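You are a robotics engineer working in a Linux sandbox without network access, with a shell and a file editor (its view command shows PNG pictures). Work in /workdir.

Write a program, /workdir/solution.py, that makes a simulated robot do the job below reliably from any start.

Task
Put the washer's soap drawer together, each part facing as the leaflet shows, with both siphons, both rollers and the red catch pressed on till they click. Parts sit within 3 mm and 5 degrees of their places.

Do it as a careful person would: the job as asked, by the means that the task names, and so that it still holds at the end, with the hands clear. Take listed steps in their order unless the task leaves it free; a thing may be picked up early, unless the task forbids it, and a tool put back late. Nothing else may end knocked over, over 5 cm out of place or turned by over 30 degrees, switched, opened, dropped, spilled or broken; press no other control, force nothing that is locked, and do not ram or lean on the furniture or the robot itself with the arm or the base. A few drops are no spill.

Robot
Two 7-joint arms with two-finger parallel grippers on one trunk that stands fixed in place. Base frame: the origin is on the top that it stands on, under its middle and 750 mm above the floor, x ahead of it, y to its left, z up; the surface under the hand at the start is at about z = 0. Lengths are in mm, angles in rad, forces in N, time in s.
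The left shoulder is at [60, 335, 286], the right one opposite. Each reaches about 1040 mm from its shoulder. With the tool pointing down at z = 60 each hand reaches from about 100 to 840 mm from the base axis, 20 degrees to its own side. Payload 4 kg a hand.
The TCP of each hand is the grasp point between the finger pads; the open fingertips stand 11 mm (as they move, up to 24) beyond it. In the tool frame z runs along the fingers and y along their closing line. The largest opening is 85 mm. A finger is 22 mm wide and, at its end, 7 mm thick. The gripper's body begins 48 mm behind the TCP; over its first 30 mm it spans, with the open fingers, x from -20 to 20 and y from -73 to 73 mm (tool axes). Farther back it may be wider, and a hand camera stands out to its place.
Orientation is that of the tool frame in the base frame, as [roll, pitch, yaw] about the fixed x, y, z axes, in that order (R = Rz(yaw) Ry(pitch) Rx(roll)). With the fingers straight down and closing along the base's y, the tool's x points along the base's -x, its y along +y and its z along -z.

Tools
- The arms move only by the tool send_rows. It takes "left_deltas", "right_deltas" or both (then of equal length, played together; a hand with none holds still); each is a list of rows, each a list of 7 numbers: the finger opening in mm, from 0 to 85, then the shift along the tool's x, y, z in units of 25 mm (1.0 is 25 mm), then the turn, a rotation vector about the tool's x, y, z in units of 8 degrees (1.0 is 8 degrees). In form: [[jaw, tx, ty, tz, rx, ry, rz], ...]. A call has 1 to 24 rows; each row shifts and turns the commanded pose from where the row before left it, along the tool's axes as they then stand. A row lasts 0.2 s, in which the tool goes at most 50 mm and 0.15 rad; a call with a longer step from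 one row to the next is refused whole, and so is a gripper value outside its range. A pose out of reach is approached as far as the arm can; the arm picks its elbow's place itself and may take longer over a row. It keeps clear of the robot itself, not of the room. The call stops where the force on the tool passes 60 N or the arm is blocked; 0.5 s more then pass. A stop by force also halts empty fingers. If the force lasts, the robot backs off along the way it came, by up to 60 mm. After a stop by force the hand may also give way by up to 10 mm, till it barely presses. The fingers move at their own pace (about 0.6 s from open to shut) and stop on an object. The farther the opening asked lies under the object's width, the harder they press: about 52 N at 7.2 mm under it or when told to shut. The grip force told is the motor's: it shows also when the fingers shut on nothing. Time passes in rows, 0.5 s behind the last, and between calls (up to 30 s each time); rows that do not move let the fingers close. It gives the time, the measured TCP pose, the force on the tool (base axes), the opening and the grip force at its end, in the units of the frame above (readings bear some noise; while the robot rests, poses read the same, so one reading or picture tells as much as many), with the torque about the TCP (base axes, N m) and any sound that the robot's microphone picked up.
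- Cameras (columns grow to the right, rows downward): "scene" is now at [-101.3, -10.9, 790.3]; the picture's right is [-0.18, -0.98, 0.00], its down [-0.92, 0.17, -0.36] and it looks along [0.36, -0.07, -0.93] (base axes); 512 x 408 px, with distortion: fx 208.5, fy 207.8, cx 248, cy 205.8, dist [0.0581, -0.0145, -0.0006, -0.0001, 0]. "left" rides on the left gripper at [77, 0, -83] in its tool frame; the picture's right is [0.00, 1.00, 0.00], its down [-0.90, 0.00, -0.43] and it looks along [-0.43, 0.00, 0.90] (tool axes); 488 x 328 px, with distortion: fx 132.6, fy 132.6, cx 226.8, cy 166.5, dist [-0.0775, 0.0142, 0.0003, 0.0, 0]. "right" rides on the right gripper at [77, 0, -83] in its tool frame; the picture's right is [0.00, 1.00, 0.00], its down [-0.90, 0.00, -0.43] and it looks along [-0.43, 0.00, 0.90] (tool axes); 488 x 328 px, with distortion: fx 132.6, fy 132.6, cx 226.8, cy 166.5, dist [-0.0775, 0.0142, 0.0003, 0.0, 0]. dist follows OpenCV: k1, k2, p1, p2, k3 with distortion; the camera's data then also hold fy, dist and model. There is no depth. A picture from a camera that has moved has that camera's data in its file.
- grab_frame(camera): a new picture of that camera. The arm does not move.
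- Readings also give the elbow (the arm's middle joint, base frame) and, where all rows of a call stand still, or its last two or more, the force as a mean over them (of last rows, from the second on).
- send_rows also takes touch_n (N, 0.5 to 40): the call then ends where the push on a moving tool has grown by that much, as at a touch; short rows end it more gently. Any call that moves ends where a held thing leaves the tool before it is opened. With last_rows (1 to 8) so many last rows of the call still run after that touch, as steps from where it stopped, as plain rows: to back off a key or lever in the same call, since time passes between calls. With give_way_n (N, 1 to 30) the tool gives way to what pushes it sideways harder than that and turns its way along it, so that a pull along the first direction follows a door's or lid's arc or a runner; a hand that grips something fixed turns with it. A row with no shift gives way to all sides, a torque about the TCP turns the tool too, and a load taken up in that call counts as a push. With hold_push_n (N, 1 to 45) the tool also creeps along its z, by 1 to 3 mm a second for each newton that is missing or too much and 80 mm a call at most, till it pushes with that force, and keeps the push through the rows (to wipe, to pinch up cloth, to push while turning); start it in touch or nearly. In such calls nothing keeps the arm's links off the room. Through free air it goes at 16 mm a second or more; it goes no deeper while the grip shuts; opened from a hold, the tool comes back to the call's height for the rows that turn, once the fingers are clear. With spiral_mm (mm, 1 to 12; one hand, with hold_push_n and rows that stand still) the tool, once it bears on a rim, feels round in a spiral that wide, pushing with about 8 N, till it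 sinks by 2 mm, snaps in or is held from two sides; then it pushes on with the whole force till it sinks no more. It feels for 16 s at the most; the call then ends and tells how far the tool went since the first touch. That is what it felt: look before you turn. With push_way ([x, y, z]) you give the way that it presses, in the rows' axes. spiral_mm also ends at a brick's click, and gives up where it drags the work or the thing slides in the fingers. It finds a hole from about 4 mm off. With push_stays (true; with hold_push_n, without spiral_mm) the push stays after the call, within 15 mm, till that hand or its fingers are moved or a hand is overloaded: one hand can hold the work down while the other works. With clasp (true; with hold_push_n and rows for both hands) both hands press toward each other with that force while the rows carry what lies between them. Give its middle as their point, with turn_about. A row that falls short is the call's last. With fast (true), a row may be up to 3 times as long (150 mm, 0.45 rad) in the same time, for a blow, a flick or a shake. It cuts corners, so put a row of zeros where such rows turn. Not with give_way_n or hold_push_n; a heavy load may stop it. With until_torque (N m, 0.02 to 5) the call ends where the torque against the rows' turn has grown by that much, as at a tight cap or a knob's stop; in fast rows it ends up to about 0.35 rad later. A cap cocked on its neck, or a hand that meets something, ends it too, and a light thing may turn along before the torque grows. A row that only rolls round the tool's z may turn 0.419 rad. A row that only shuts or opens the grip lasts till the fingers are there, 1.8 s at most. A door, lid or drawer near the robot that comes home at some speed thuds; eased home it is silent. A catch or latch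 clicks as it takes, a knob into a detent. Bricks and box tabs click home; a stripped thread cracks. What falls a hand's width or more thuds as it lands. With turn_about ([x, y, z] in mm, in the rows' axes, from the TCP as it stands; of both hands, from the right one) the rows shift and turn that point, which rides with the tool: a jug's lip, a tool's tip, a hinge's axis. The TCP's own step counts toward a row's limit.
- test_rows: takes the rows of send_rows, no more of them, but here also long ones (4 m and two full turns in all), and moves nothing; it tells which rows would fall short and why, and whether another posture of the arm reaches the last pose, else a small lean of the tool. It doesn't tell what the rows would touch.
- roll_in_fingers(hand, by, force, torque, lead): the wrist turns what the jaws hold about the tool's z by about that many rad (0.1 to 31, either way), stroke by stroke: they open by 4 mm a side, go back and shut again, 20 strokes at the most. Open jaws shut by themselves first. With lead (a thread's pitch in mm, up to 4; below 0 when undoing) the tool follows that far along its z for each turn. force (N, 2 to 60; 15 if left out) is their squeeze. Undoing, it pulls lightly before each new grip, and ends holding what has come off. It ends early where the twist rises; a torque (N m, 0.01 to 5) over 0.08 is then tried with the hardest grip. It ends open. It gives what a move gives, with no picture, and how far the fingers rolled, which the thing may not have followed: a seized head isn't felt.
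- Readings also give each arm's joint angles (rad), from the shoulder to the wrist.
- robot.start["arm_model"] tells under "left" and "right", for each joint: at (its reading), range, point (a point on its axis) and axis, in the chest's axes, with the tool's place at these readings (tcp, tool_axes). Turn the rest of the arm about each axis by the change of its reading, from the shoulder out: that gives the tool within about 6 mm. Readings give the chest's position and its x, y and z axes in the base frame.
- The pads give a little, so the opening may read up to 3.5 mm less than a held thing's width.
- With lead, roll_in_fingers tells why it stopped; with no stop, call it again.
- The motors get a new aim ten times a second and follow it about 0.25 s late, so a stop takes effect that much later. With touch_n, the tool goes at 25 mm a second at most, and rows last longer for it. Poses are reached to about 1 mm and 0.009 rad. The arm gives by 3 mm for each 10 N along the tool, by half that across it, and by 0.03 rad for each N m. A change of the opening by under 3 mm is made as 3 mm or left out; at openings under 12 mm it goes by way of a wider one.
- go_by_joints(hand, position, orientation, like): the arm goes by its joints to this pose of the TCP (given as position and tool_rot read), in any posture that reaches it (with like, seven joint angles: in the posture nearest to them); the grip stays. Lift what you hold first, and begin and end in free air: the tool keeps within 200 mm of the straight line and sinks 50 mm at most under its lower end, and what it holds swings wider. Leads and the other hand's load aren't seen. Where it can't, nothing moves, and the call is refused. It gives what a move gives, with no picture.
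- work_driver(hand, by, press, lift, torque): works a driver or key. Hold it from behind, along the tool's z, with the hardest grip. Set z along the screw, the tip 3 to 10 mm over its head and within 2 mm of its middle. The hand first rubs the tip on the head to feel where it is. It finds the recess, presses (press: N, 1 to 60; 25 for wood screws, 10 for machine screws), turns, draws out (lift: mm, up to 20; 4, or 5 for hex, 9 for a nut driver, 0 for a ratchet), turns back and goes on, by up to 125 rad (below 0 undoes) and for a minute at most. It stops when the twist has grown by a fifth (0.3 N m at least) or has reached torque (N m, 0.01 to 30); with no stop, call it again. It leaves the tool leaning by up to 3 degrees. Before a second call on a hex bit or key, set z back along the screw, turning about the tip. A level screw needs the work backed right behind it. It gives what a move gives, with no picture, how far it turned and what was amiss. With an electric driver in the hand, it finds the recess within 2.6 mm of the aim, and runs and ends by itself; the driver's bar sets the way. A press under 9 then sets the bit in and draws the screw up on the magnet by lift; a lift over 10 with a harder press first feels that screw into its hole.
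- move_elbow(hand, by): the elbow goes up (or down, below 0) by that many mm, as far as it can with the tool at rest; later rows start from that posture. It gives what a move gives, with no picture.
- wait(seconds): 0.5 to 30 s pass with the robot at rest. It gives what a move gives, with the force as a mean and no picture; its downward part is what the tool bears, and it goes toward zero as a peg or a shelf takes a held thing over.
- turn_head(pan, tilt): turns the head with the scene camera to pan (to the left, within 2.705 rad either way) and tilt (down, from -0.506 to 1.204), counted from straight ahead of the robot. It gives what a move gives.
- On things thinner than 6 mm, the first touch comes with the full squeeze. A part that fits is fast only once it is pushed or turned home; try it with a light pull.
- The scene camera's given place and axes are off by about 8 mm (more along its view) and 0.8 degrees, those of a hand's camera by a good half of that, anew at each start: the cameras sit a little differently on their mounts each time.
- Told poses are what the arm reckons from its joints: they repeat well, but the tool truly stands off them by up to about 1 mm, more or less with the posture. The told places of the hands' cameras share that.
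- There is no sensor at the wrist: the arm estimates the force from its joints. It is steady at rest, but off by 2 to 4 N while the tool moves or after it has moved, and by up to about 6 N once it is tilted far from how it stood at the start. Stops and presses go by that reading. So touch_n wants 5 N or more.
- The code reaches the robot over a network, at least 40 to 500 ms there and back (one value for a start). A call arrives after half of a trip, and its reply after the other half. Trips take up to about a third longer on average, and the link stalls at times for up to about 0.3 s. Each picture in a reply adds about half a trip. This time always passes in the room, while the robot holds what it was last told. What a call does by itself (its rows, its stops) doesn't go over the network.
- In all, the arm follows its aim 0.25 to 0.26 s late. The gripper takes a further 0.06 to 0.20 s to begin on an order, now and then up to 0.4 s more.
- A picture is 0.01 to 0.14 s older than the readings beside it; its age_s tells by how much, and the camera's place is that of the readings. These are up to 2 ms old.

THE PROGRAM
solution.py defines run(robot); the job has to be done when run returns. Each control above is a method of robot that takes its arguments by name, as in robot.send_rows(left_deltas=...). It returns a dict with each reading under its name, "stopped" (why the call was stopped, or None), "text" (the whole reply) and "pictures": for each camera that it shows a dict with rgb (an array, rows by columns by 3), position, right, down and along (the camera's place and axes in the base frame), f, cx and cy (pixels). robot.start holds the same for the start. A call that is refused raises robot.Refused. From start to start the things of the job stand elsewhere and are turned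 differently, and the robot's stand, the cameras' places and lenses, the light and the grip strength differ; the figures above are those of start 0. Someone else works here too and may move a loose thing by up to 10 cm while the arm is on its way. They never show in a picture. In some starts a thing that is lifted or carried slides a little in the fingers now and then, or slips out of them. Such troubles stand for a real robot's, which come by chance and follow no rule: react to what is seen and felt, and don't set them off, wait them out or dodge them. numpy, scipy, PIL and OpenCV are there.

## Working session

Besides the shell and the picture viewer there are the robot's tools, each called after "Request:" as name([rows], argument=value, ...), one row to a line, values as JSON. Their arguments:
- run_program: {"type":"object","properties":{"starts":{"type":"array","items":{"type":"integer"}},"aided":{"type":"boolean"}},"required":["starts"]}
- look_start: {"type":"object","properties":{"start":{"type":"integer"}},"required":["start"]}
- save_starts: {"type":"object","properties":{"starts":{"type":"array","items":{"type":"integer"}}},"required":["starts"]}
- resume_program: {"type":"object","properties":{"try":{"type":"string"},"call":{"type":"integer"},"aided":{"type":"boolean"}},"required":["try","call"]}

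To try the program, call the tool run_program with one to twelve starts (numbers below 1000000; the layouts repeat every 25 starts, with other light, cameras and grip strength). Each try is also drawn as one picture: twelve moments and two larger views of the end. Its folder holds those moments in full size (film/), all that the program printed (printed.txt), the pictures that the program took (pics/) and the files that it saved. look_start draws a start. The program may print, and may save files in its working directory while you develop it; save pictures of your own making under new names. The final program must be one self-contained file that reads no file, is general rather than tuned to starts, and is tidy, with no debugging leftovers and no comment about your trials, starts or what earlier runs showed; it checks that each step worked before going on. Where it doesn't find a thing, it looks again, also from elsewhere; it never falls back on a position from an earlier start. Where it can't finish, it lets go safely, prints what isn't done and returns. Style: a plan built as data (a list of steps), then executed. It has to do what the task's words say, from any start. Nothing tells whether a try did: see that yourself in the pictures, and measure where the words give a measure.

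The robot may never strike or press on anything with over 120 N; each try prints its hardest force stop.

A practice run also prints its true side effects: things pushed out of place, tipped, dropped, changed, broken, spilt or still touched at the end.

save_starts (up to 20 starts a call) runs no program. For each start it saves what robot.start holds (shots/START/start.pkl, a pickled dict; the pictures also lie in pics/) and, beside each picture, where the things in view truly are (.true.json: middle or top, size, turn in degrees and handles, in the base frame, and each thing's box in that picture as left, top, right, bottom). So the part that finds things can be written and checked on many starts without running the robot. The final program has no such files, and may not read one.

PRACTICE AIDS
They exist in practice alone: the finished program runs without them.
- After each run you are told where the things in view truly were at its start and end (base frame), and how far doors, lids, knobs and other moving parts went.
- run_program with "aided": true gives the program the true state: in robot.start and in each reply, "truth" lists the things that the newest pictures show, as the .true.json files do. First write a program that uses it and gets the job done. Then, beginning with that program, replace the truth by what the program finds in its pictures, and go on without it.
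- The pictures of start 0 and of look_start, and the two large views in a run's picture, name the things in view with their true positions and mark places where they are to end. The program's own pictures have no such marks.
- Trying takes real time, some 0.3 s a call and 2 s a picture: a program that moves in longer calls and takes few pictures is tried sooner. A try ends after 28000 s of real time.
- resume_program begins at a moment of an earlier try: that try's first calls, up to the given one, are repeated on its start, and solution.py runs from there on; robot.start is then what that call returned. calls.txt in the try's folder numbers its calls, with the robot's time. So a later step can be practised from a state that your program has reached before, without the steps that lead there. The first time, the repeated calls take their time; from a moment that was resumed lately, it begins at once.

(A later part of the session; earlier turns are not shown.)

```bash
cd /workdir && wc -l s_*.py dbg.py && cat s_kin.py s_shape.py
```

```text
  146 s_arm.py
  213 s_bench.py
  180 s_find.py
  172 s_job.py
  137 s_kin.py
   78 s_parts.py
  298 s_see.py
  179 s_shape.py
  102 dbg.py
 1505 total
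import contextlib
import functools
import itertools
from dataclasses import dataclass

import cv2
import numpy as np
from scipy.spatial.transform import Rotation

HANDS = ("left", "right")
UP = np.array([0.0, 0.0, 1.0])


# ---------------------------------------------------------------- geometry

def frame(place=(0, 0, 0), turn=None):
    """A 4x4 pose from a position and a rotation matrix."""
    pose = np.eye(4)
    pose[:3, 3] = place
    if turn is not None:
        pose[:3, :3] = turn
    return pose


def turned(axis, degrees):
    return frame(turn=Rotation.from_euler(axis, degrees, degrees=True).as_matrix())


def flat(x, y, z, yaw):
    return frame((x, y, z)) @ turned("z", yaw)


def nudge(change):
    """The pose of a shift (mm) and a rotation vector (degrees)."""
    return frame(change[:3], cv2.Rodrigues(np.radians(np.asarray(change[3:], float)))[0])


def apart(a, b):
    """Shift and rotation vector that lead from pose a to pose b, in a's axes."""
    step = inv(a) @ b
    return np.r_[step[:3, 3], Rotation.from_matrix(step[:3, :3]).as_rotvec(degrees=True)]


def inv(pose):
    return frame(-pose[:3, :3].T @ pose[:3, 3], pose[:3, :3].T)


def carry(pose, points):
    return points @ pose[:3, :3].T + pose[:3, 3]


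def raised(pose, height):
    return frame((0, 0, height)) @ pose


def yaw_of(pose):
    return np.degrees(np.arctan2(pose[1, 0], pose[0, 0]))


def lean_of(pose):
    return np.degrees(np.arccos(np.clip(pose[2, 2], -1, 1)))


def dot(a, b):
    return np.einsum("...i,...i->...", a, b)


def unit(vectors):
    return vectors / np.sqrt(dot(vectors, vectors) + 1e-20)[..., None]


POINTING_DOWN = turned("y", 180)


# ---------------------------------------------------------------- arm kinematics

class Chain:
    """Forward and inverse kinematics of one arm, for many postures at once."""

    def __init__(self, model, chest):
        self.at = np.array(model["at"])
        self.limits = np.array(model["range"])
        self.points = carry(chest, np.array(model["point"]))
        self.axes = unit(np.array(model["axis"])) @ chest[:3, :3].T
        self.tool = chest @ frame(model["tcp"], Rotation.from_matrix(np.array(model["tool_axes"]).T).as_matrix())
        self.cross = np.array([np.cross(np.eye(3), axis) for axis in self.axes])

    def forward(self, joints):
        """Tool poses, joint places and joint axes for an array of postures."""
        change = np.atleast_2d(joints) - self.at
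        turn = np.tile(np.eye(3), (len(change), 1, 1))
        shift = np.zeros((len(change), 3))
        points, axes = [], []
        for j, cross in enumerate(self.cross):
            points.append(turn @ self.points[j] + shift)
            axes.append(turn @ self.axes[j])
            angle = change[:, j, None, None]
            turn = turn @ (np.eye(3) + np.sin(angle) * cross + (1 - np.cos(angle)) * (cross @ cross))
            shift = points[-1] - turn @ self.points[j]
        tools = np.tile(np.eye(4), (len(change), 1, 1))
        tools[:, :3, :3] = turn @ self.tool[:3, :3]
        tools[:, :3, 3] = turn @ self.tool[:3, 3] + shift
        return tools, np.stack(points, 1), np.stack(axes, 1)

    def inverse(self, tools, swivel=0.0):
        """Elbow-up postures for tool poses, with the third joint at `swivel`; NaN where there is none."""
        tools = np.asarray(tools).reshape(-1, 4, 4)
        straight = self.forward(np.zeros(7))
        corner = straight[1][0]
        upper, fore, hand = corner[3, 2] - corner[1, 2], corner[5, 2] - corner[3, 2], straight[0][0, 2, 3] - corner[5, 2]
        sense = straight[2][0, 0, 2]
        reach = tools[:, :3, 3] - hand * tools[:, :3, 2] - corner[1]
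        span = np.linalg.norm(reach, axis=1)
        bend = np.arccos(np.clip((span ** 2 - upper ** 2 - fore ** 2) / (2 * upper * fore), -0.95, 0.995))
        azimuth = np.arctan2(reach[:, 1], reach[:, 0])
        joints = np.zeros((len(tools), 7))
        joints[:, 0] = sense * azimuth
        joints[:, 1] = np.arccos(reach[:, 2] / span) - np.arctan2(fore * np.sin(bend), upper + fore * np.cos(bend))
        joints[:, 3] = bend
        joints[:, 5] = np.pi - joints[:, 1] - bend
        joints[:, 6] = sense * (np.arctan2(tools[:, 1, 0], tools[:, 0, 0]) - azimuth)
        free = [0, 1, 3, 4, 5, 6]
        for k in range(14):
            joints[:, 2] = np.asarray(swivel) * min(1.0, k / 4)
            now, points, axes = self.forward(joints)
            miss = np.c_[(tools[:, :3, 3] - now[:, :3, 3]) / 300,
                         0.5 * np.cross(now[:, :3, :3], tools[:, :3, :3], axis=1).sum(2)]
            slopes = np.concatenate([np.cross(axes, now[:, None, :3, 3] - points) / 300, axes], 2)[:, free]
            normal = slopes @ slopes.transpose(0, 2, 1) + 1e-4 * np.eye(6)
            joints[:, free] += np.clip(np.linalg.solve(normal, slopes @ miss[..., None])[..., 0], -0.4, 0.4)
        joints = (joints + np.pi) % (2 * np.pi) - np.pi
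        joints[np.abs(miss).max(1) > 2e-3] = np.nan
        return joints

    def slack(self, joints):
        """How far (rad) each posture stays from the nearest end of a joint's range."""
        return np.nan_to_num(np.minimum(joints - self.limits[:, 0], self.limits[:, 1] - joints).min(-1), nan=-9)


# ---------------------------------------------------------------- shapes

class Shape:
    """A rigid thing made of boxes (x0, x1, y0, y1, z0, z1) and upright rods (x, y, radius, z0, z1).

    Walls are boxes whose top is lighter than their sides; bores are circles (x, y, radius, z, facing).
    """

    def __init__(self, boxes=(), rods=(), walls=(), bores=(), spacing=3.0):
        blocks = np.array([*walls, *boxes], float).reshape(-1, 3, 2)
        self.low, self.high = blocks.min(2), blocks.max(2)
        self.rods = np.array(rods, float).reshape(-1, 5)
        self.spacing = spacing
        rows = [row for k in range(len(blocks)) for row in self._box_edges(k, k < len(walls))]
        for x, y, radius, z0, z1 in self.rods:
            rows += self._ring(x, y, radius, z0, -1, z1 - z0) + self._ring(x, y, radius, z1, 1, z1 - z0)
        rows = np.array(rows)
        point, side, cap = rows[:, :3], 0.2 * rows[:, 6:9], 0.2 * rows[:, 9:12]
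        buried = np.any([self.gap(point + step) < 0 for step in (side + cap, side - cap, cap - side)], 0)
        holes = [row for x, y, radius, z, facing in bores for row in self._ring(x, y, radius, z, facing, 99)]
        self.edges = np.array([*rows[~buried], *holes])
        self.points = self.edges[:, :3]
        self.middle = (self.points.min(0) + self.points.max(0)) / 2
        self.radius = np.linalg.norm(self.points - self.middle, axis=1).max()

    def _box_edges(self, k, light_top):
        """Rows of: point, direction, the two faces' normals, those faces' widths, light-top flag."""
        low, size, axes = self.low[k], self.high[k] - self.low[k], np.eye(3)
        for along, u, v in ((0, 1, 2), (1, 0, 2), (2, 0, 1)):
            count = max(1, round(size[along] / self.spacing))
            for a, b, i in np.ndindex(2, 2, count):
                point = low + size * ((i + 0.5) / count * axes[along] + a * axes[u] + b * axes[v])
                yield np.r_[point, axes[along], (2 * a - 1) * axes[u], (2 * b - 1) * axes[v],
                            size[v], size[u], light_top and v == 2 and b]

    def _ring(self, x, y, radius, z, facing, height):
        angles = np.linspace(0, 2 * np.pi, max(8, round(9 * radius / self.spacing)), endpoint=False)
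        return [np.r_[x + radius * c, y + radius * s, z, -s, c, 0, c, s, 0, 0, 0, facing, height, 2 * radius, 0]
                for c, s in zip(np.cos(angles), np.sin(angles))]

    def open_edges(self):
        """The rows of `edges` that show from at least two of six places round about."""
        eyes = self.middle + 4 * self.radius * np.r_[np.eye(3), -np.eye(3)] + 0.7 * self.radius * UP
        return self.edges[np.sum([~self.hides(self.points, eye) for eye in eyes], 0) > 1]

    def skin(self):
        """Points spread over the surface, and their outward normals, each as long as its share of the area."""
        pitch, rows, axes = 1 + self.radius / 9, [], np.eye(3)
        for low, size in zip(self.low, self.high - self.low):
            for w, u, v in ((0, 1, 2), (1, 0, 2), (2, 0, 1)):
                m, n = np.ceil(size[[u, v]] / pitch).astype(int)
                rows += [np.r_[low + size * (far * axes[w] + (i + 0.5) / m * axes[u] + (j + 0.5) / n * axes[v]),
                               (2 * far - 1) * axes[w] * size[u] * size[v] / (m * n)]
                         for far, i, j in np.ndindex(2, m, n)]
        for x, y, radius, z0, z1 in self.rods:
            m, n = np.ceil(np.array([2 * np.pi * radius, z1 - z0]) / pitch).astype(int)
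            for angle in np.arange(m) * 2 * np.pi / m:
                out = radius * np.array([np.cos(angle), np.sin(angle), 0])
                rows += [np.r_[out + (x, y, z0 + (j + 0.5) / n * (z1 - z0)), out * 2 * np.pi * (z1 - z0) / (m * n)]
                         for j in range(n)]
                rows += [np.r_[share * out + (x, y, z), facing * UP * share / 1.2 * np.pi * radius ** 2 / m]
                         for share in (0.4, 0.8) for z, facing in ((z0, -1), (z1, 1))]
        rows = np.array(rows)
        rows = rows[self.gap(rows[:, :3] + 0.2 * unit(rows[:, 3:])) > 0]
        return rows[:, :3], rows[:, 3:]

    def gap(self, points):
        """Distance of points from the surface, below 0 inside."""
        points = points[..., None, :]
        over = np.maximum(self.low - points, points - self.high)
        x, y, radius, z0, z1 = self.rods.T
        rod = np.stack([np.hypot(points[..., 0] - x, points[..., 1] - y) - radius,
                        np.maximum(z0 - points[..., 2], points[..., 2] - z1)], -1)
        gaps = [np.linalg.norm(np.maximum(part, 0), axis=-1) + np.minimum(part.max(-1), 0) for part in (over, rod)]
        return np.concatenate(gaps, -1).min(-1)

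    def hides(self, points, eye, grow=-0.1):
        """Whether the shape lies between each point and the eye."""
        ray = eye - points
        ray = np.where(np.abs(ray) < 1e-6, 1e-6, ray)
        enter, leave = np.zeros((len(points), 1)), np.ones((len(points), 1))
        for axis in range(3):
            a = (self.low[:, axis] - grow - points[:, axis, None]) / ray[:, axis, None]
            b = (self.high[:, axis] + grow - points[:, axis, None]) / ray[:, axis, None]
            enter, leave = np.maximum(enter, np.minimum(a, b)), np.minimum(leave, np.maximum(a, b))
        hidden = (leave > enter).any(1)
        for x, y, radius, z0, z1 in self.rods:
            offset = points[:, :2] - (x, y)
            square, half = (ray[:, :2] ** 2).sum(1), (offset * ray[:, :2]).sum(1)
            root = np.sqrt(np.maximum(half ** 2 - square * ((offset ** 2).sum(1) - (radius + grow) ** 2), 0))
            a, b = (z0 - grow - points[:, 2]) / ray[:, 2], (z1 + grow - points[:, 2]) / ray[:, 2]
            enter = np.maximum(np.maximum((-half - root) / square, np.minimum(a, b)), 0)
            hidden |= np.minimum(np.minimum((root - half) / square, np.maximum(a, b)), 1) > enter
        return hidden

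    def outline(self, eye, focal):
        """Edge points that show from the eye: places, directions, outward normals and kinds.

        The kind is 1 on a contour, 0 on a crease, and 2 more at the light top of a wall.
        """
        edges = self.edges
        ray = eye - self.points
        scale = focal / (ray ** 2).sum(1)
        side, cap = (ray * edges[:, 6:9]).sum(1), (ray * edges[:, 9:12]).sum(1)
        side_px, cap_px = side * scale * edges[:, 12], cap * scale * edges[:, 13]
        contour = (side > 0) != (cap > 0)
        crease = (side_px > 3) & (cap_px > np.where(edges[:, 14] > 0, 1.2, 3))
        keep = contour | crease
        outward = np.where((side > 0)[:, None] & contour[:, None], edges[:, 9:12], edges[:, 6:9])
        rows = [np.c_[edges[:, :6], outward, contour + 2 * edges[:, 14]][keep]]
        for x, y, radius, z0, z1 in self.rods:
            toward = eye[:2] - (x, y)
            if np.hypot(*toward) > 1.2 * radius:
                heights = np.arange(z0 + 1, z1, self.spacing / 1.5)
                for sign in (1, -1):
                    angle = np.arctan2(toward[1], toward[0]) + sign * np.arccos(radius / np.hypot(*toward))
                    c, s = np.cos(angle), np.sin(angle)
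                    rows.append(np.array([[x + radius * c, y + radius * s, z, 0, 0, 1, c, s, 0, 1] for z in heights]))
        rows = np.concatenate(rows)
        rows = rows[~self.hides(rows[:, :3], eye)]
        return rows[:, :3], rows[:, 3:6], rows[:, 6:9], rows[:, 9].astype(int)


def fence(x0, x1, y0, y1, thick, z0, z1):
    return [(x0, x0 + thick, y0, y1, z0, z1), (x1 - thick, x1, y0, y1, z0, z1),
            (x0, x1, y0, y0 + thick, z0, z1), (x0, x1, y1 - thick, y1, z0, z1)]


def gate_shape(width):
    return Shape([(-width / 2, width / 2, -2, 2, 0, 55), (-13, 13, -2, 2, 55, 75)])


def tip_reach(opening):
    """How far the fingertips stand beyond the TCP."""
    return 24 - 13 * (opening / 85) ** 2.5


@functools.lru_cache(maxsize=None)
def hand_shape(opening):
    """Fingers, links, gripper body and camera in the tool frame, for a whole number of mm of opening."""
    half, tip = opening / 2, tip_reach(opening)
    finger = [(11, half, half + 7, 37.5, 0), (8, half + 7, half + 14, 42, 14), (14, half, half + 22, 58, 37),
              (20, max(4, half - 14), half + 20, 90, 52), (12, half + 14, half + 36, 80, 42),
              (12, half + 14, 50 + half / 2, 80, 58)]
    boxes = [(-wide, wide, side * inner, side * outer, tip - back, tip - front)
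             for wide, inner, outer, back, front in finger for side in (1, -1)]
    boxes += [(-20, 20, -64 - opening / 9, 64 + opening / 9, -78, -48), (-38, 38, -42, 42, -150, -78)]
    return Shape(boxes, spacing=8)


CAMERA_HOUSING = Shape([(45, 100, -50, 50, -120, -66)], spacing=20)
TRUNK = Shape(rods=[(0, 0, 48, 0, 60), (0, 0, 42, 60, 900)], spacing=25)
ARM_BASES = Shape(rods=[(60, 330, 50, 0, 340), (60, -330, 50, 0, 340)], spacing=25)

# The drawer's frame: origin under the middle of its box, y toward the rear, where the rollers go.
BODY = Shape(
    walls=[*fence(-90, 90, -110, 110, 3, 0, 60), (-22, -19, -110, 110, 0, 60), (33, 36, -110, 110, 0, 60),
           (-19, 33, -1.5, 1.5, 0, 60), *fence(-15.8, 15.8, 113.1, 132.8, 2.1, 0, 60)],
    boxes=[(-90, 90, -110, 110, 0, 4), (-80, -56, 110, 140, 0, 46), (56, 80, 110, 140, 0, 46),
           (-78, -58, -132, -110, 0, 10), (58, 78, -132, -110, 0, 10)],
    rods=[(7, 54.25, 6, 3, 35), (7, -54.25, 4.7, 3, 35), (-68, 127, 3, 46, 57.5), (68, 127, 3, 46, 57.5),
          (-68, -122, 4, 10, 49), (68, -122, 4, 10, 49)],
    spacing=5)
SIPHON = Shape(rods=[(0, 0, 9.4, 0, 40)])
COVER = Shape([(-25.5, 25.5, -52, -43.2, 0, 4), (-25.5, 25.5, -20.2, 52, 0, 4), (-25.5, -15.9, -52, 52, 0, 4),
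               (15.9, 25.5, -52, 52, 0, 4), (-5.8, 5.8, -12.8, 12.8, 4, 20)])
WIDE_GATE, NARROW_GATE = gate_shape(64), gate_shape(50)
ROLLER = Shape(rods=[(0, 0, 12, 0, 14)], bores=[(0, 0, 3.3, 14, 1), (0, 0, 3.3, 0, -1)], spacing=2.5)
CATCH = Shape([(-12, 12, -6, 6, 0, 30), (-9.2, 9.2, -21.6, -6, 25.5, 29.5)], spacing=2)
PANEL = Shape([(-105, 105, -28.7, -11.3, 0, 74)], [(x, 0, 8, 9, 50.3) for x in (-68, 68)],
              bores=[(x, 0, 4.3, 50.3, 1) for x in (-68, 68)], spacing=4)
TRAY = Shape([(-100, 100, -130, 130, 0, 4), *fence(-100, 100, -130, 130, 3, 0, 12)], spacing=6)
LEAFLET = Shape([(-210, 210, -3, 0, 0, 328)], spacing=10)
LEAFLET_LEAN = turned("x", -36)
WALL_BEHIND_LEAFLET = 195
```

```bash
cd /workdir && cat s_see.py s_parts.py
```

```text
# ---------------------------------------------------------------- pictures and edge fitting

# Tint, coolness and brightness as they differ from the table's (see View.tones), and how much each varies.
COLOURS = {
    "table": ((0, 0, 0), (0.03, 0.12, 0.3)),
    "tray": ((-0.29, 0.17, -0.17), (0.06, 0.13, 0.35)),
    "grey": ((-0.055, 0.28, 0), (0.03, 0.11, 0.45)),
    "paper": ((-0.07, 0.17, 0.48), (0.03, 0.08, 0.18)),
    "slate": ((-0.07, 0.32, -0.3), (0.05, 0.12, 0.3)),
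    "black": ((-0.07, 0.25, -1.15), (0.09, 0.16, 0.35)),
    "blue": ((-0.3, 0.85, -0.3), (0.13, 0.17, 0.4)),
    "yellow": ((-0.4, -0.8, -0.1), (0.15, 0.4, 0.4)),
    "red": ((0.72, 0.07, -0.6), (0.22, 0.18, 0.4)),
    "green": ((-0.85, 0.2, -0.45), (0.22, 0.16, 0.35)),
}
BLURS = (5, 5, 5, 3, 3, 3, 3, 2, 2, 2)
TABLE = np.array([(x, y, 0.0) for x in range(20, 800, 6) for y in range(-720, 720, 6)])


class Lens:
    """What is learnt about one hand camera: how it sits on its mount, and how it shows the table."""

    def __init__(self):
        self.mount = np.zeros(6)
        self.table = np.zeros(3)

    def learn_table(self, views, others):
        """Takes the commonest tone on the table in front of the robot as the table's."""
        ground = TABLE[(np.abs(TABLE - (300, 0, 0)) < (200, 450, 1)).all(1)]
        tones = np.concatenate([view.sample(view.tones, view.project(ground[view.shows(ground, others)])[:, None])[:, 0]
                                for view in views])
        self.table = np.percentile(tones, (70, 30, 50), axis=0).diagonal()
        for _ in range(5):
            self.table = np.median(tones[unlikeness(tones - self.table, "table") < 8], 0)


def unlikeness(tones, colour):
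    middle, spread = COLOURS[colour]
    return (((tones - middle) / spread) ** 2).sum(-1)


class View:
    """One picture of a hand camera, with the hand's state and the balls that enclose the arms at that time."""

    def __init__(self, picture, lens, tool, opening, limbs):
        self.rgb = np.asarray(picture["rgb"], np.float32)
        axes = np.stack([picture["right"], picture["down"], picture["along"]], 1)
        self.told = frame(picture["position"], Rotation.from_matrix(axes).as_matrix())
        self.focal = np.array([picture["f"], picture.get("fy", picture["f"])])
        self.centre = np.array([picture["cx"], picture["cy"]])
        self.dist = np.array(picture.get("dist", np.zeros(5)), float)
        self.lens, self.tool, self.opening, self.limbs = lens, tool, opening, limbs

    def tones(self):
        """Each pixel's tint (green to red), coolness (yellow to blue) and brightness, as logarithms."""
        mix = np.array([[1, -1.45, 0.45], [0, -1, 1], [1 / 3, 1 / 3, 1 / 3]], np.float32)
        return np.log(cv2.GaussianBlur(self.rgb, None, 0.8) + 6) @ mix.T

    def grain(self):
        """Each pixel's edge strength, times the cosine and the sine of twice the edge's direction."""
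        image = np.sqrt(cv2.GaussianBlur(self.rgb, None, 0.9) + 10)
        dx, dy = cv2.Sobel(image, -1, 1, 0) / 8, cv2.Sobel(image, -1, 0, 1) / 8
        grain = np.stack([dot(dx, dx) - dot(dy, dy), 2 * dot(dx, dy)], -1)
        return grain / (np.linalg.norm(grain, axis=2, keepdims=True) + 0.09)

    def rays(self):
        """The directions of every second pixel, in the camera's frame."""
        pixels = np.mgrid[:self.rgb.shape[0]:2, :self.rgb.shape[1]:2][::-1].reshape(2, -1).T
        plain = cv2.undistortPoints(((pixels - self.centre) / self.focal)[:, None], np.eye(3), self.dist)[:, 0]
        return unit(np.c_[plain, np.ones(len(plain))])

    @property
    def pose(self):
        return self.told @ nudge(self.lens.mount)

    def pixels(self, points):
        """Pixel places of points given in the camera's frame."""
        depth = np.maximum(points[..., 2], 1e-3)
        x, y = np.clip(points[..., 0] / depth, -3, 3), np.clip(points[..., 1] / depth, -3, 3)
        k1, k2, p1, p2, k3 = self.dist.tolist()
        r2 = x * x + y * y
        radial = 1 + r2 * (k1 + r2 * (k2 + r2 * k3))
        bent = np.stack([x * radial + 2 * p1 * x * y + p2 * (r2 + 2 * x * x),
                         y * radial + p1 * (r2 + 2 * y * y) + 2 * p2 * x * y], -1)
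        return bent * self.focal.astype(bent.dtype) + self.centre.astype(bent.dtype)

    def project(self, points):
        return self.pixels(carry(inv(self.pose), points))

    def hidden(self, points, others, grow=0.8):
        """Which points lie behind the robot or one of the other things."""
        eye = self.pose[:3, 3]
        rays, lengths = unit(points - eye), np.linalg.norm(points - eye, axis=1)

        def meets(centre, radius):
            along = rays @ (centre - eye)
            nearest = np.clip(along, 0, lengths)
            return ((centre - eye) ** 2).sum() - nearest * (2 * along - nearest) < radius ** 2

        hidden = np.zeros(len(points), bool)
        for centre, radius in self.limbs:
            hidden |= meets(centre, radius)
        for shape, pose in [(hand_shape(round(self.opening)), self.tool), (TRUNK, frame()), (ARM_BASES, frame()), *others]:
            near = ~hidden & meets(carry(pose, shape.middle), shape.radius + grow + 1)
            if near.any():
                hidden[near] = shape.hides(carry(inv(pose), points[near]), carry(inv(pose), eye), grow)
        return hidden

    def shows(self, points, others):
        seen = carry(inv(self.pose), points)
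        pixels = self.pixels(seen)
        shown = (seen[:, 2] > 20) & ((pixels > 4) & (pixels < np.array(self.rgb.shape[1::-1]) - 5)).all(1)
        shown[shown] = ~self.hidden(points[shown], others)
        return shown

    def evidence(self, colour, others):
        """Two maps, blank on the robot and the other things: the colour's likeness, and the grain by blur.

        The likeness is 1 where the colour shows, and -1 on the table or a tray.
        """
        eye, rays = self.pose[:3, 3], self.rays @ self.pose[:3, :3].T
        rows, columns, _ = self.rgb.shape
        clear = ~self.hidden(eye + rays * (eye[2] / np.maximum(-rays[:, 2], 0.1))[:, None], others, 2)
        clear = clear.reshape((rows + 1) // 2, -1).repeat(2, 0).repeat(2, 1)[:rows, :columns]
        tones = self.tones - self.lens.table
        ground = np.min([unlikeness(tones, name) for name in ("table", "tray") if name != colour], 0)
        likeness = np.clip((np.minimum(ground, 11) - unlikeness(tones, colour)) / 4, np.where(ground < 11, -1, -0.4), 1)
        grains = {}
        for blur in set(BLURS):
            grain = cv2.GaussianBlur(self.grain * clear[..., None], None, blur) * (1 + blur ** 2 / 2) ** 0.5
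            grains[blur] = grain / np.maximum(1, np.linalg.norm(grain, axis=2, keepdims=True))
        return np.float32(likeness * clear), grains

    def trace(self, shape, pose, others=()):
        """The shape's visible edge points: camera-frame places, pixels, pixel normals, slopes and kinds.

        A slope tells how many pixels the edge moves outward as its point moves by 1 mm along each camera axis.
        """
        camera = self.pose
        points, along, outward, kinds = shape.outline((inv(pose) @ camera)[:3, 3], self.focal[0])
        to_camera = inv(camera) @ pose
        keep = self.shows(carry(pose, points), others) & (carry(pose, points)[:, 2] > -1.5)
        seen, turn = carry(to_camera, points[keep]), to_camera[:3, :3]
        pixels = self.pixels(seen)
        along, outward = along[keep] @ turn.T, outward[keep] @ turn.T
        across = unit(np.cross(seen, along))
        across *= np.where((across * outward).sum(1) < 0, -1, 1)[:, None]
        tangent = unit(self.pixels(seen + 0.1 * along) - pixels)
        normals = tangent[:, ::-1] * (1, -1)
        gain = ((self.pixels(seen + 0.1 * across) - pixels) * normals).sum(1) / 0.1
        return seen, pixels, normals * np.sign(gain)[:, None], across * np.abs(gain)[:, None], kinds[keep]

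    def sample(self, image, pixels, mode=cv2.INTER_LINEAR):
        return cv2.remap(image, pixels.astype(np.float32), None, mode) if pixels.size else np.zeros((0, 1, 3))

    def edges_near(self, pixels, normals, light_inside, window):
        """Offset (px, outward) and contrast of the likeliest edge within the window round each point."""
        step = 0.25 if window < 3 else 0.5
        lag = round(1 / step)
        offsets = np.arange(-window - 1, window + 1.01, step)
        line = pixels[:, None] + offsets[:, None] * normals[:, None]
        aside = (normals[:, ::-1] * (1, -1))[:, None]
        profile = sum(self.sample(self.rgb, line + k * aside, cv2.INTER_CUBIC) for k in (-1.2, 0, 1.2)) / 3
        change = profile[:, lag:] - profile[:, :-lag]
        offsets = offsets[:-lag] + 0.5
        size = np.sqrt((change ** 2).sum(2))
        peaks = (size[:, 1:-1] >= size[:, :-2]) & (size[:, 1:-1] > size[:, 2:])
        peaks &= ~light_inside[:, None] | (change[:, 1:-1].sum(2) < 0)
        contrast = size / np.sqrt(profile.mean((1, 2)) + 10)[:, None]
        merit = peaks * np.minimum(contrast[:, 1:-1], 4) * np.exp(-0.5 * (offsets[1:-1] / (0.6 * window)) ** 2)
        rows, best = np.arange(len(pixels)), merit.argmax(1) + 1
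        before, top, after = (size[rows, best + k] for k in (-1, 0, 1))
        fine = 0.5 * step * (before - after) / np.minimum(before - 2 * top + after, -1e-6)
        found = merit.max(1) > 0
        return np.where(found, offsets[best] + fine, 0), found * contrast[rows, best]


FREE = np.array([20.0, 20, 20, 20, 20, 20])
STANDING = np.array([20.0, 20, 0.05, 0.02, 0.02, 20])
MOUNT_SPREAD = np.array([5.0, 5, 5, 0.5, 0.5, 0.5])
WIDE, NARROW = (8, 6, 5, 4, 3, 2, 1.5, 1.5), (3, 2, 1.5, 1.5)


def fit(shape, pose, views, spread, windows=NARROW, others=(), pivot=None, calibrate=False):
    """Moves a shape till its edges lie on those in the pictures; gives the pose and the share that matches.

    `spread` tells how far (mm, degrees) it may be off along and about the axes of `pivot`.
    With `calibrate`, the mount of the views' camera is fitted too.
    """
    pivot = pose @ frame(shape.middle) if pivot is None else pivot
    start, change, support = inv(pivot) @ pose, np.zeros(6), 0.0
    lens = views[0].lens
    spread = np.r_[spread, MOUNT_SPREAD if calibrate else np.full(6, 1e-4)]
    for window in windows:
        normal = np.diag(1 / spread ** 2)
        pull = -normal @ np.r_[change, lens.mount * calibrate]
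        matched = count = 0
        for view in views:
            seen, pixels, normals, slopes, kinds = view.trace(shape, pose, others)
            if len(seen) < 4:
                continue
            offsets, contrast = view.edges_near(pixels, normals, kinds > 1, window)
            weights = np.clip(contrast / 0.5 - 0.8, 0, 1) / (1 + (offsets / (0.3 * window)) ** 2)
            to_pivot = inv(pivot @ nudge(change)) @ view.pose
            local = slopes @ to_pivot[:3, :3].T
            rows = np.c_[local, np.radians(np.cross(carry(to_pivot, seen), local)),
                         -slopes, -np.radians(np.cross(seen, slopes))]
            normal += (rows * weights[:, None]).T @ rows
            pull += rows.T @ (weights * offsets)
            matched += ((contrast > 0.55) & (np.abs(offsets) < 0.8)).sum()
            count += len(seen)
        step = np.linalg.solve(normal, pull)
        change = change + step[:6]
        if calibrate:
            lens.mount = lens.mount + step[6:]
        pose, support = pivot @ nudge(change) @ start, matched / max(count, 12)
    return pose, support


def agreement(shape, poses, maps, blur=2, most=400):
    """Three shares for each pose: the colour fills the outline and ends there; edges run along it; it shows."""
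    chance = np.random.default_rng(0)
    points, normals = (np.float32(values) for values in shape.skin)
    pick = chance.permutation(len(points))[:most]
    points = np.r_[points[pick], 1.2 * points[pick] - 0.2 * np.float32(shape.middle)]
    normals, inside = np.tile(normals[pick], (2, 1)), np.arange(len(points)) < len(pick)
    edges = np.float32(shape.open_edges[chance.permutation(len(shape.open_edges))[:2 * most]])
    colour = shown = area = lined = length = 0
    for view, likeness, grains in maps:
        local = np.float32(inv(view.pose) @ poses)
        turn, shift = local[:, :3, :3].transpose(0, 2, 1), local[:, None, :3, 3]
        seen = points @ turn + shift
        shares = np.maximum(-dot(normals @ turn, seen), 0) / dot(seen, seen) ** 1.5
        values = view.sample(likeness, view.pixels(seen))
        colour += (shares * values) @ np.where(inside, 2, -1.44)
        shown += (shares * (values != 0)) @ inside
        area += shares @ inside
        seen = edges[:, :3] @ turn + shift
        pixels = view.pixels(seen)
        dx, dy = unit(view.pixels(seen + edges[:, 3:6] @ turn) - pixels).transpose(2, 0, 1)
        facing = np.minimum(dot(edges[:, 6:9] @ turn, seen), dot(edges[:, 9:12] @ turn, seen)) < 0
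        shares = facing / dot(seen, seen) ** 0.5
        lined += dot(shares, dot(view.sample(grains[blur], pixels), np.stack([dy * dy - dx * dx, -2 * dx * dy], -1)))
        length += shares.sum(1)
    return colour / area, lined / length, shown / area


def merit(shape, poses, maps, blur=2, most=400):
    """One figure for each pose; the larger a thing is, the more its edges count against its colour."""
    colour, lined, _ = agreement(shape, poses, maps, blur, most)
    return colour + (0.7 + shape.radius / 50) * lined


def placed(shape, rests, states):
    """Poses for rows of x and y of the shape's middle, the height of its foot, its yaw and its way of resting."""
    poses = np.tile(np.eye(4), (len(states), 1, 1))
    poses[:, :3, :3] = Rotation.from_euler("z", states[:, 3], degrees=True).as_matrix()
    poses[:, :3, 3] = states[:, :3]
    centred = [frame(-np.r_[carry(rest, shape.middle)[:2], carry(rest, shape.points)[:, 2].min()]) @ rest for rest in rests]
    return poses @ np.array(centred)[states[:, 4].astype(int)]


def search(shape, maps, rests, heights, ground, yaws, count=5):
    """The likeliest few poses of a shape that rests above the ground points, with its foot within the heights."""
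    chance = np.random.default_rng(0)
    above = ground + (0, 0, np.mean(heights) + carry(rests[0], shape.middle)[2])
    votes = sum(view.sample(likeness, view.project(above)[:, None])[:, 0] for view, likeness, _ in maps)
    votes = np.maximum(votes / votes.max(initial=0.1), 0).astype(float) ** 2 + 0.002
    spots = chance.choice(ground[:, :2], 6000, p=votes / votes.sum())
    states = np.c_[spots, chance.uniform(*heights, len(spots)), chance.uniform(*yaws, len(spots)),
                   chance.integers(len(rests), size=len(spots))]
    scores = merit(shape, placed(shape, rests, states), maps, BLURS[0], 50)
    states = distinct(states[np.argsort(-scores)], shape.radius / 5, 15 * count)
    for stride, blur in zip(np.geomspace(0.25, 0.03, len(BLURS)), BLURS):
        steps = chance.normal(size=(len(states), 14, 5)) * stride * (20 + shape.radius / 3, 20 + shape.radius / 3, 12, 50, 0)
        steps[:, 0] = 0
        tries = states[:, None] + steps
        tries[..., 2] = np.clip(tries[..., 2], *heights)
        scores = merit(shape, placed(shape, rests, tries.reshape(-1, 5)), maps, blur, 150).reshape(len(states), -1)
        states = tries[np.arange(len(states)), scores.argmax(1)][np.argsort(-scores.max(1))]
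        states = distinct(states, shape.radius / 8, max(2 * count, int(0.8 * len(states))))
    return placed(shape, rests, states[:count])


def distinct(states, distance, count):
    """The first so many states that differ from those before them."""
    keys = np.c_[states[:, :2] / distance, np.cos(np.radians(states[:, 3])) * 3, np.sin(np.radians(states[:, 3])) * 3,
                 states[:, 4] * 9]
    kept, free = [], np.ones(len(states), bool)
    while free.any() and len(kept) < count:
        kept.append(free.argmax())
        free &= np.linalg.norm(keys - keys[kept[-1]], axis=1) > 1
    return states[kept]


# ---------------------------------------------------------------- the parts and the plan

@dataclass(frozen=True)
class Hold:
    """Where the pads take a part, in the part's frame."""
    width: float
    pinch: tuple        # the middle of the stretch between the pads
    depth: float        # the height of that stretch
    closing: float      # the closing line's turn from the part's y
    cost: float = 0

    def grasp(self, tilt):
        """The tool's pose on the part, leaning by `tilt` about the closing line."""
        lean = np.radians(tilt)
        beyond = (self.depth / 2 - 11 * abs(np.sin(lean))) / np.cos(lean)
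        return (frame(self.pinch) @ turned("z", self.closing) @ turned("y", -tilt) @ POINTING_DOWN
                @ frame((0, 0, beyond - tip_reach(self.width))))


@dataclass(frozen=True, eq=False)
class Kind:
    """How one sort of thing rests, is held and is put in."""
    alike: tuple = (0,)             # the turns about its z that leave it the same
    holds: tuple = ()
    entry: float = 0                # how far above its seat it first meets the drawer
    clicks: bool = False
    rests: tuple = (frame(),)       # the ways it can rest, the usual one first
    heights: tuple = (0, 4)         # how high above the table it may rest
    lean: float = 0.02              # by how many degrees it may lean as it rests
    yaws: tuple = (0, 360)


ROUND = tuple(range(0, 360, 15))
BODIES, TRAYS = Kind(heights=(0, 0)), Kind((0, 180), heights=(0, 0))
LEAFLETS = Kind(rests=(LEAFLET_LEAN,), heights=(0, 0), yaws=(-160, -20))
SIPHONS = Kind(ROUND, (Hold(18.8, (0, 0, 30), 20, 0),), 27, True)
COVERS = Kind((0,), tuple(Hold(11.7, (0, 0, 13.5), 13, turn) for turn in (90, 270)), 8, heights=(0, 12), lean=10)
GATES = Kind((0, 180), (Hold(4, (0, 0, 67), 16, 0),), 56)
ROLLERS = Kind(ROUND, (Hold(24, (0, 0, 8.2), 11.6, 0), Hold(24, (0, 0, 11.6), 4.8, 0, 5)), 11.5, True)
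CATCHES = Kind((0,), tuple(Hold(24, (0, 0, 24), 12, turn) for turn in (90, 270)), 14, True)
PANELS = Kind((0,), tuple(Hold(17.8, (x, -20, 62), 24, turn, abs(x) / 10) for x in (0, -42, 42) for turn in (0, 180)), 39)


@dataclass(frozen=True)
class Step:
    """One part, and its seat in the drawer's frame."""
    name: str
    colour: str
    shape: Shape
    kind: Kind
    seat: tuple


PLAN = [
    Step("softener siphon", "blue", SIPHON, SIPHONS, (7, 54.25, 8)),
    Step("bleach siphon", "yellow", SIPHON, SIPHONS, (7, -54.25, 8)),
    Step("softener cover", "blue", COVER, COVERS, (7, 54.25, 52)),
    Step("bleach cover", "yellow", COVER, COVERS, (7, -54.25, 52)),
    Step("wide gate", "green", WIDE_GATE, GATES, (-54.5, 30, 4)),
    Step("narrow gate", "slate", NARROW_GATE, GATES, (61.5, -20, 4)),
    Step("left roller", "black", ROLLER, ROLLERS, (-68, 127, 46)),
    Step("right roller", "black", ROLLER, ROLLERS, (68, 127, 46)),
    Step("release catch", "red", CATCH, CATCHES, (0, 123, 46)),
    Step("front panel", "grey", PANEL, PANELS, (0, -122, 1)),
]


@dataclass(eq=False)
class Thing:
    """Something on the table; `pose` is None while it isn't known, and `last` is then where it was."""
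    name: str
    colour: str
    shape: Shape
    kind: Kind
    pose: np.ndarray = None
    last: np.ndarray = None
```

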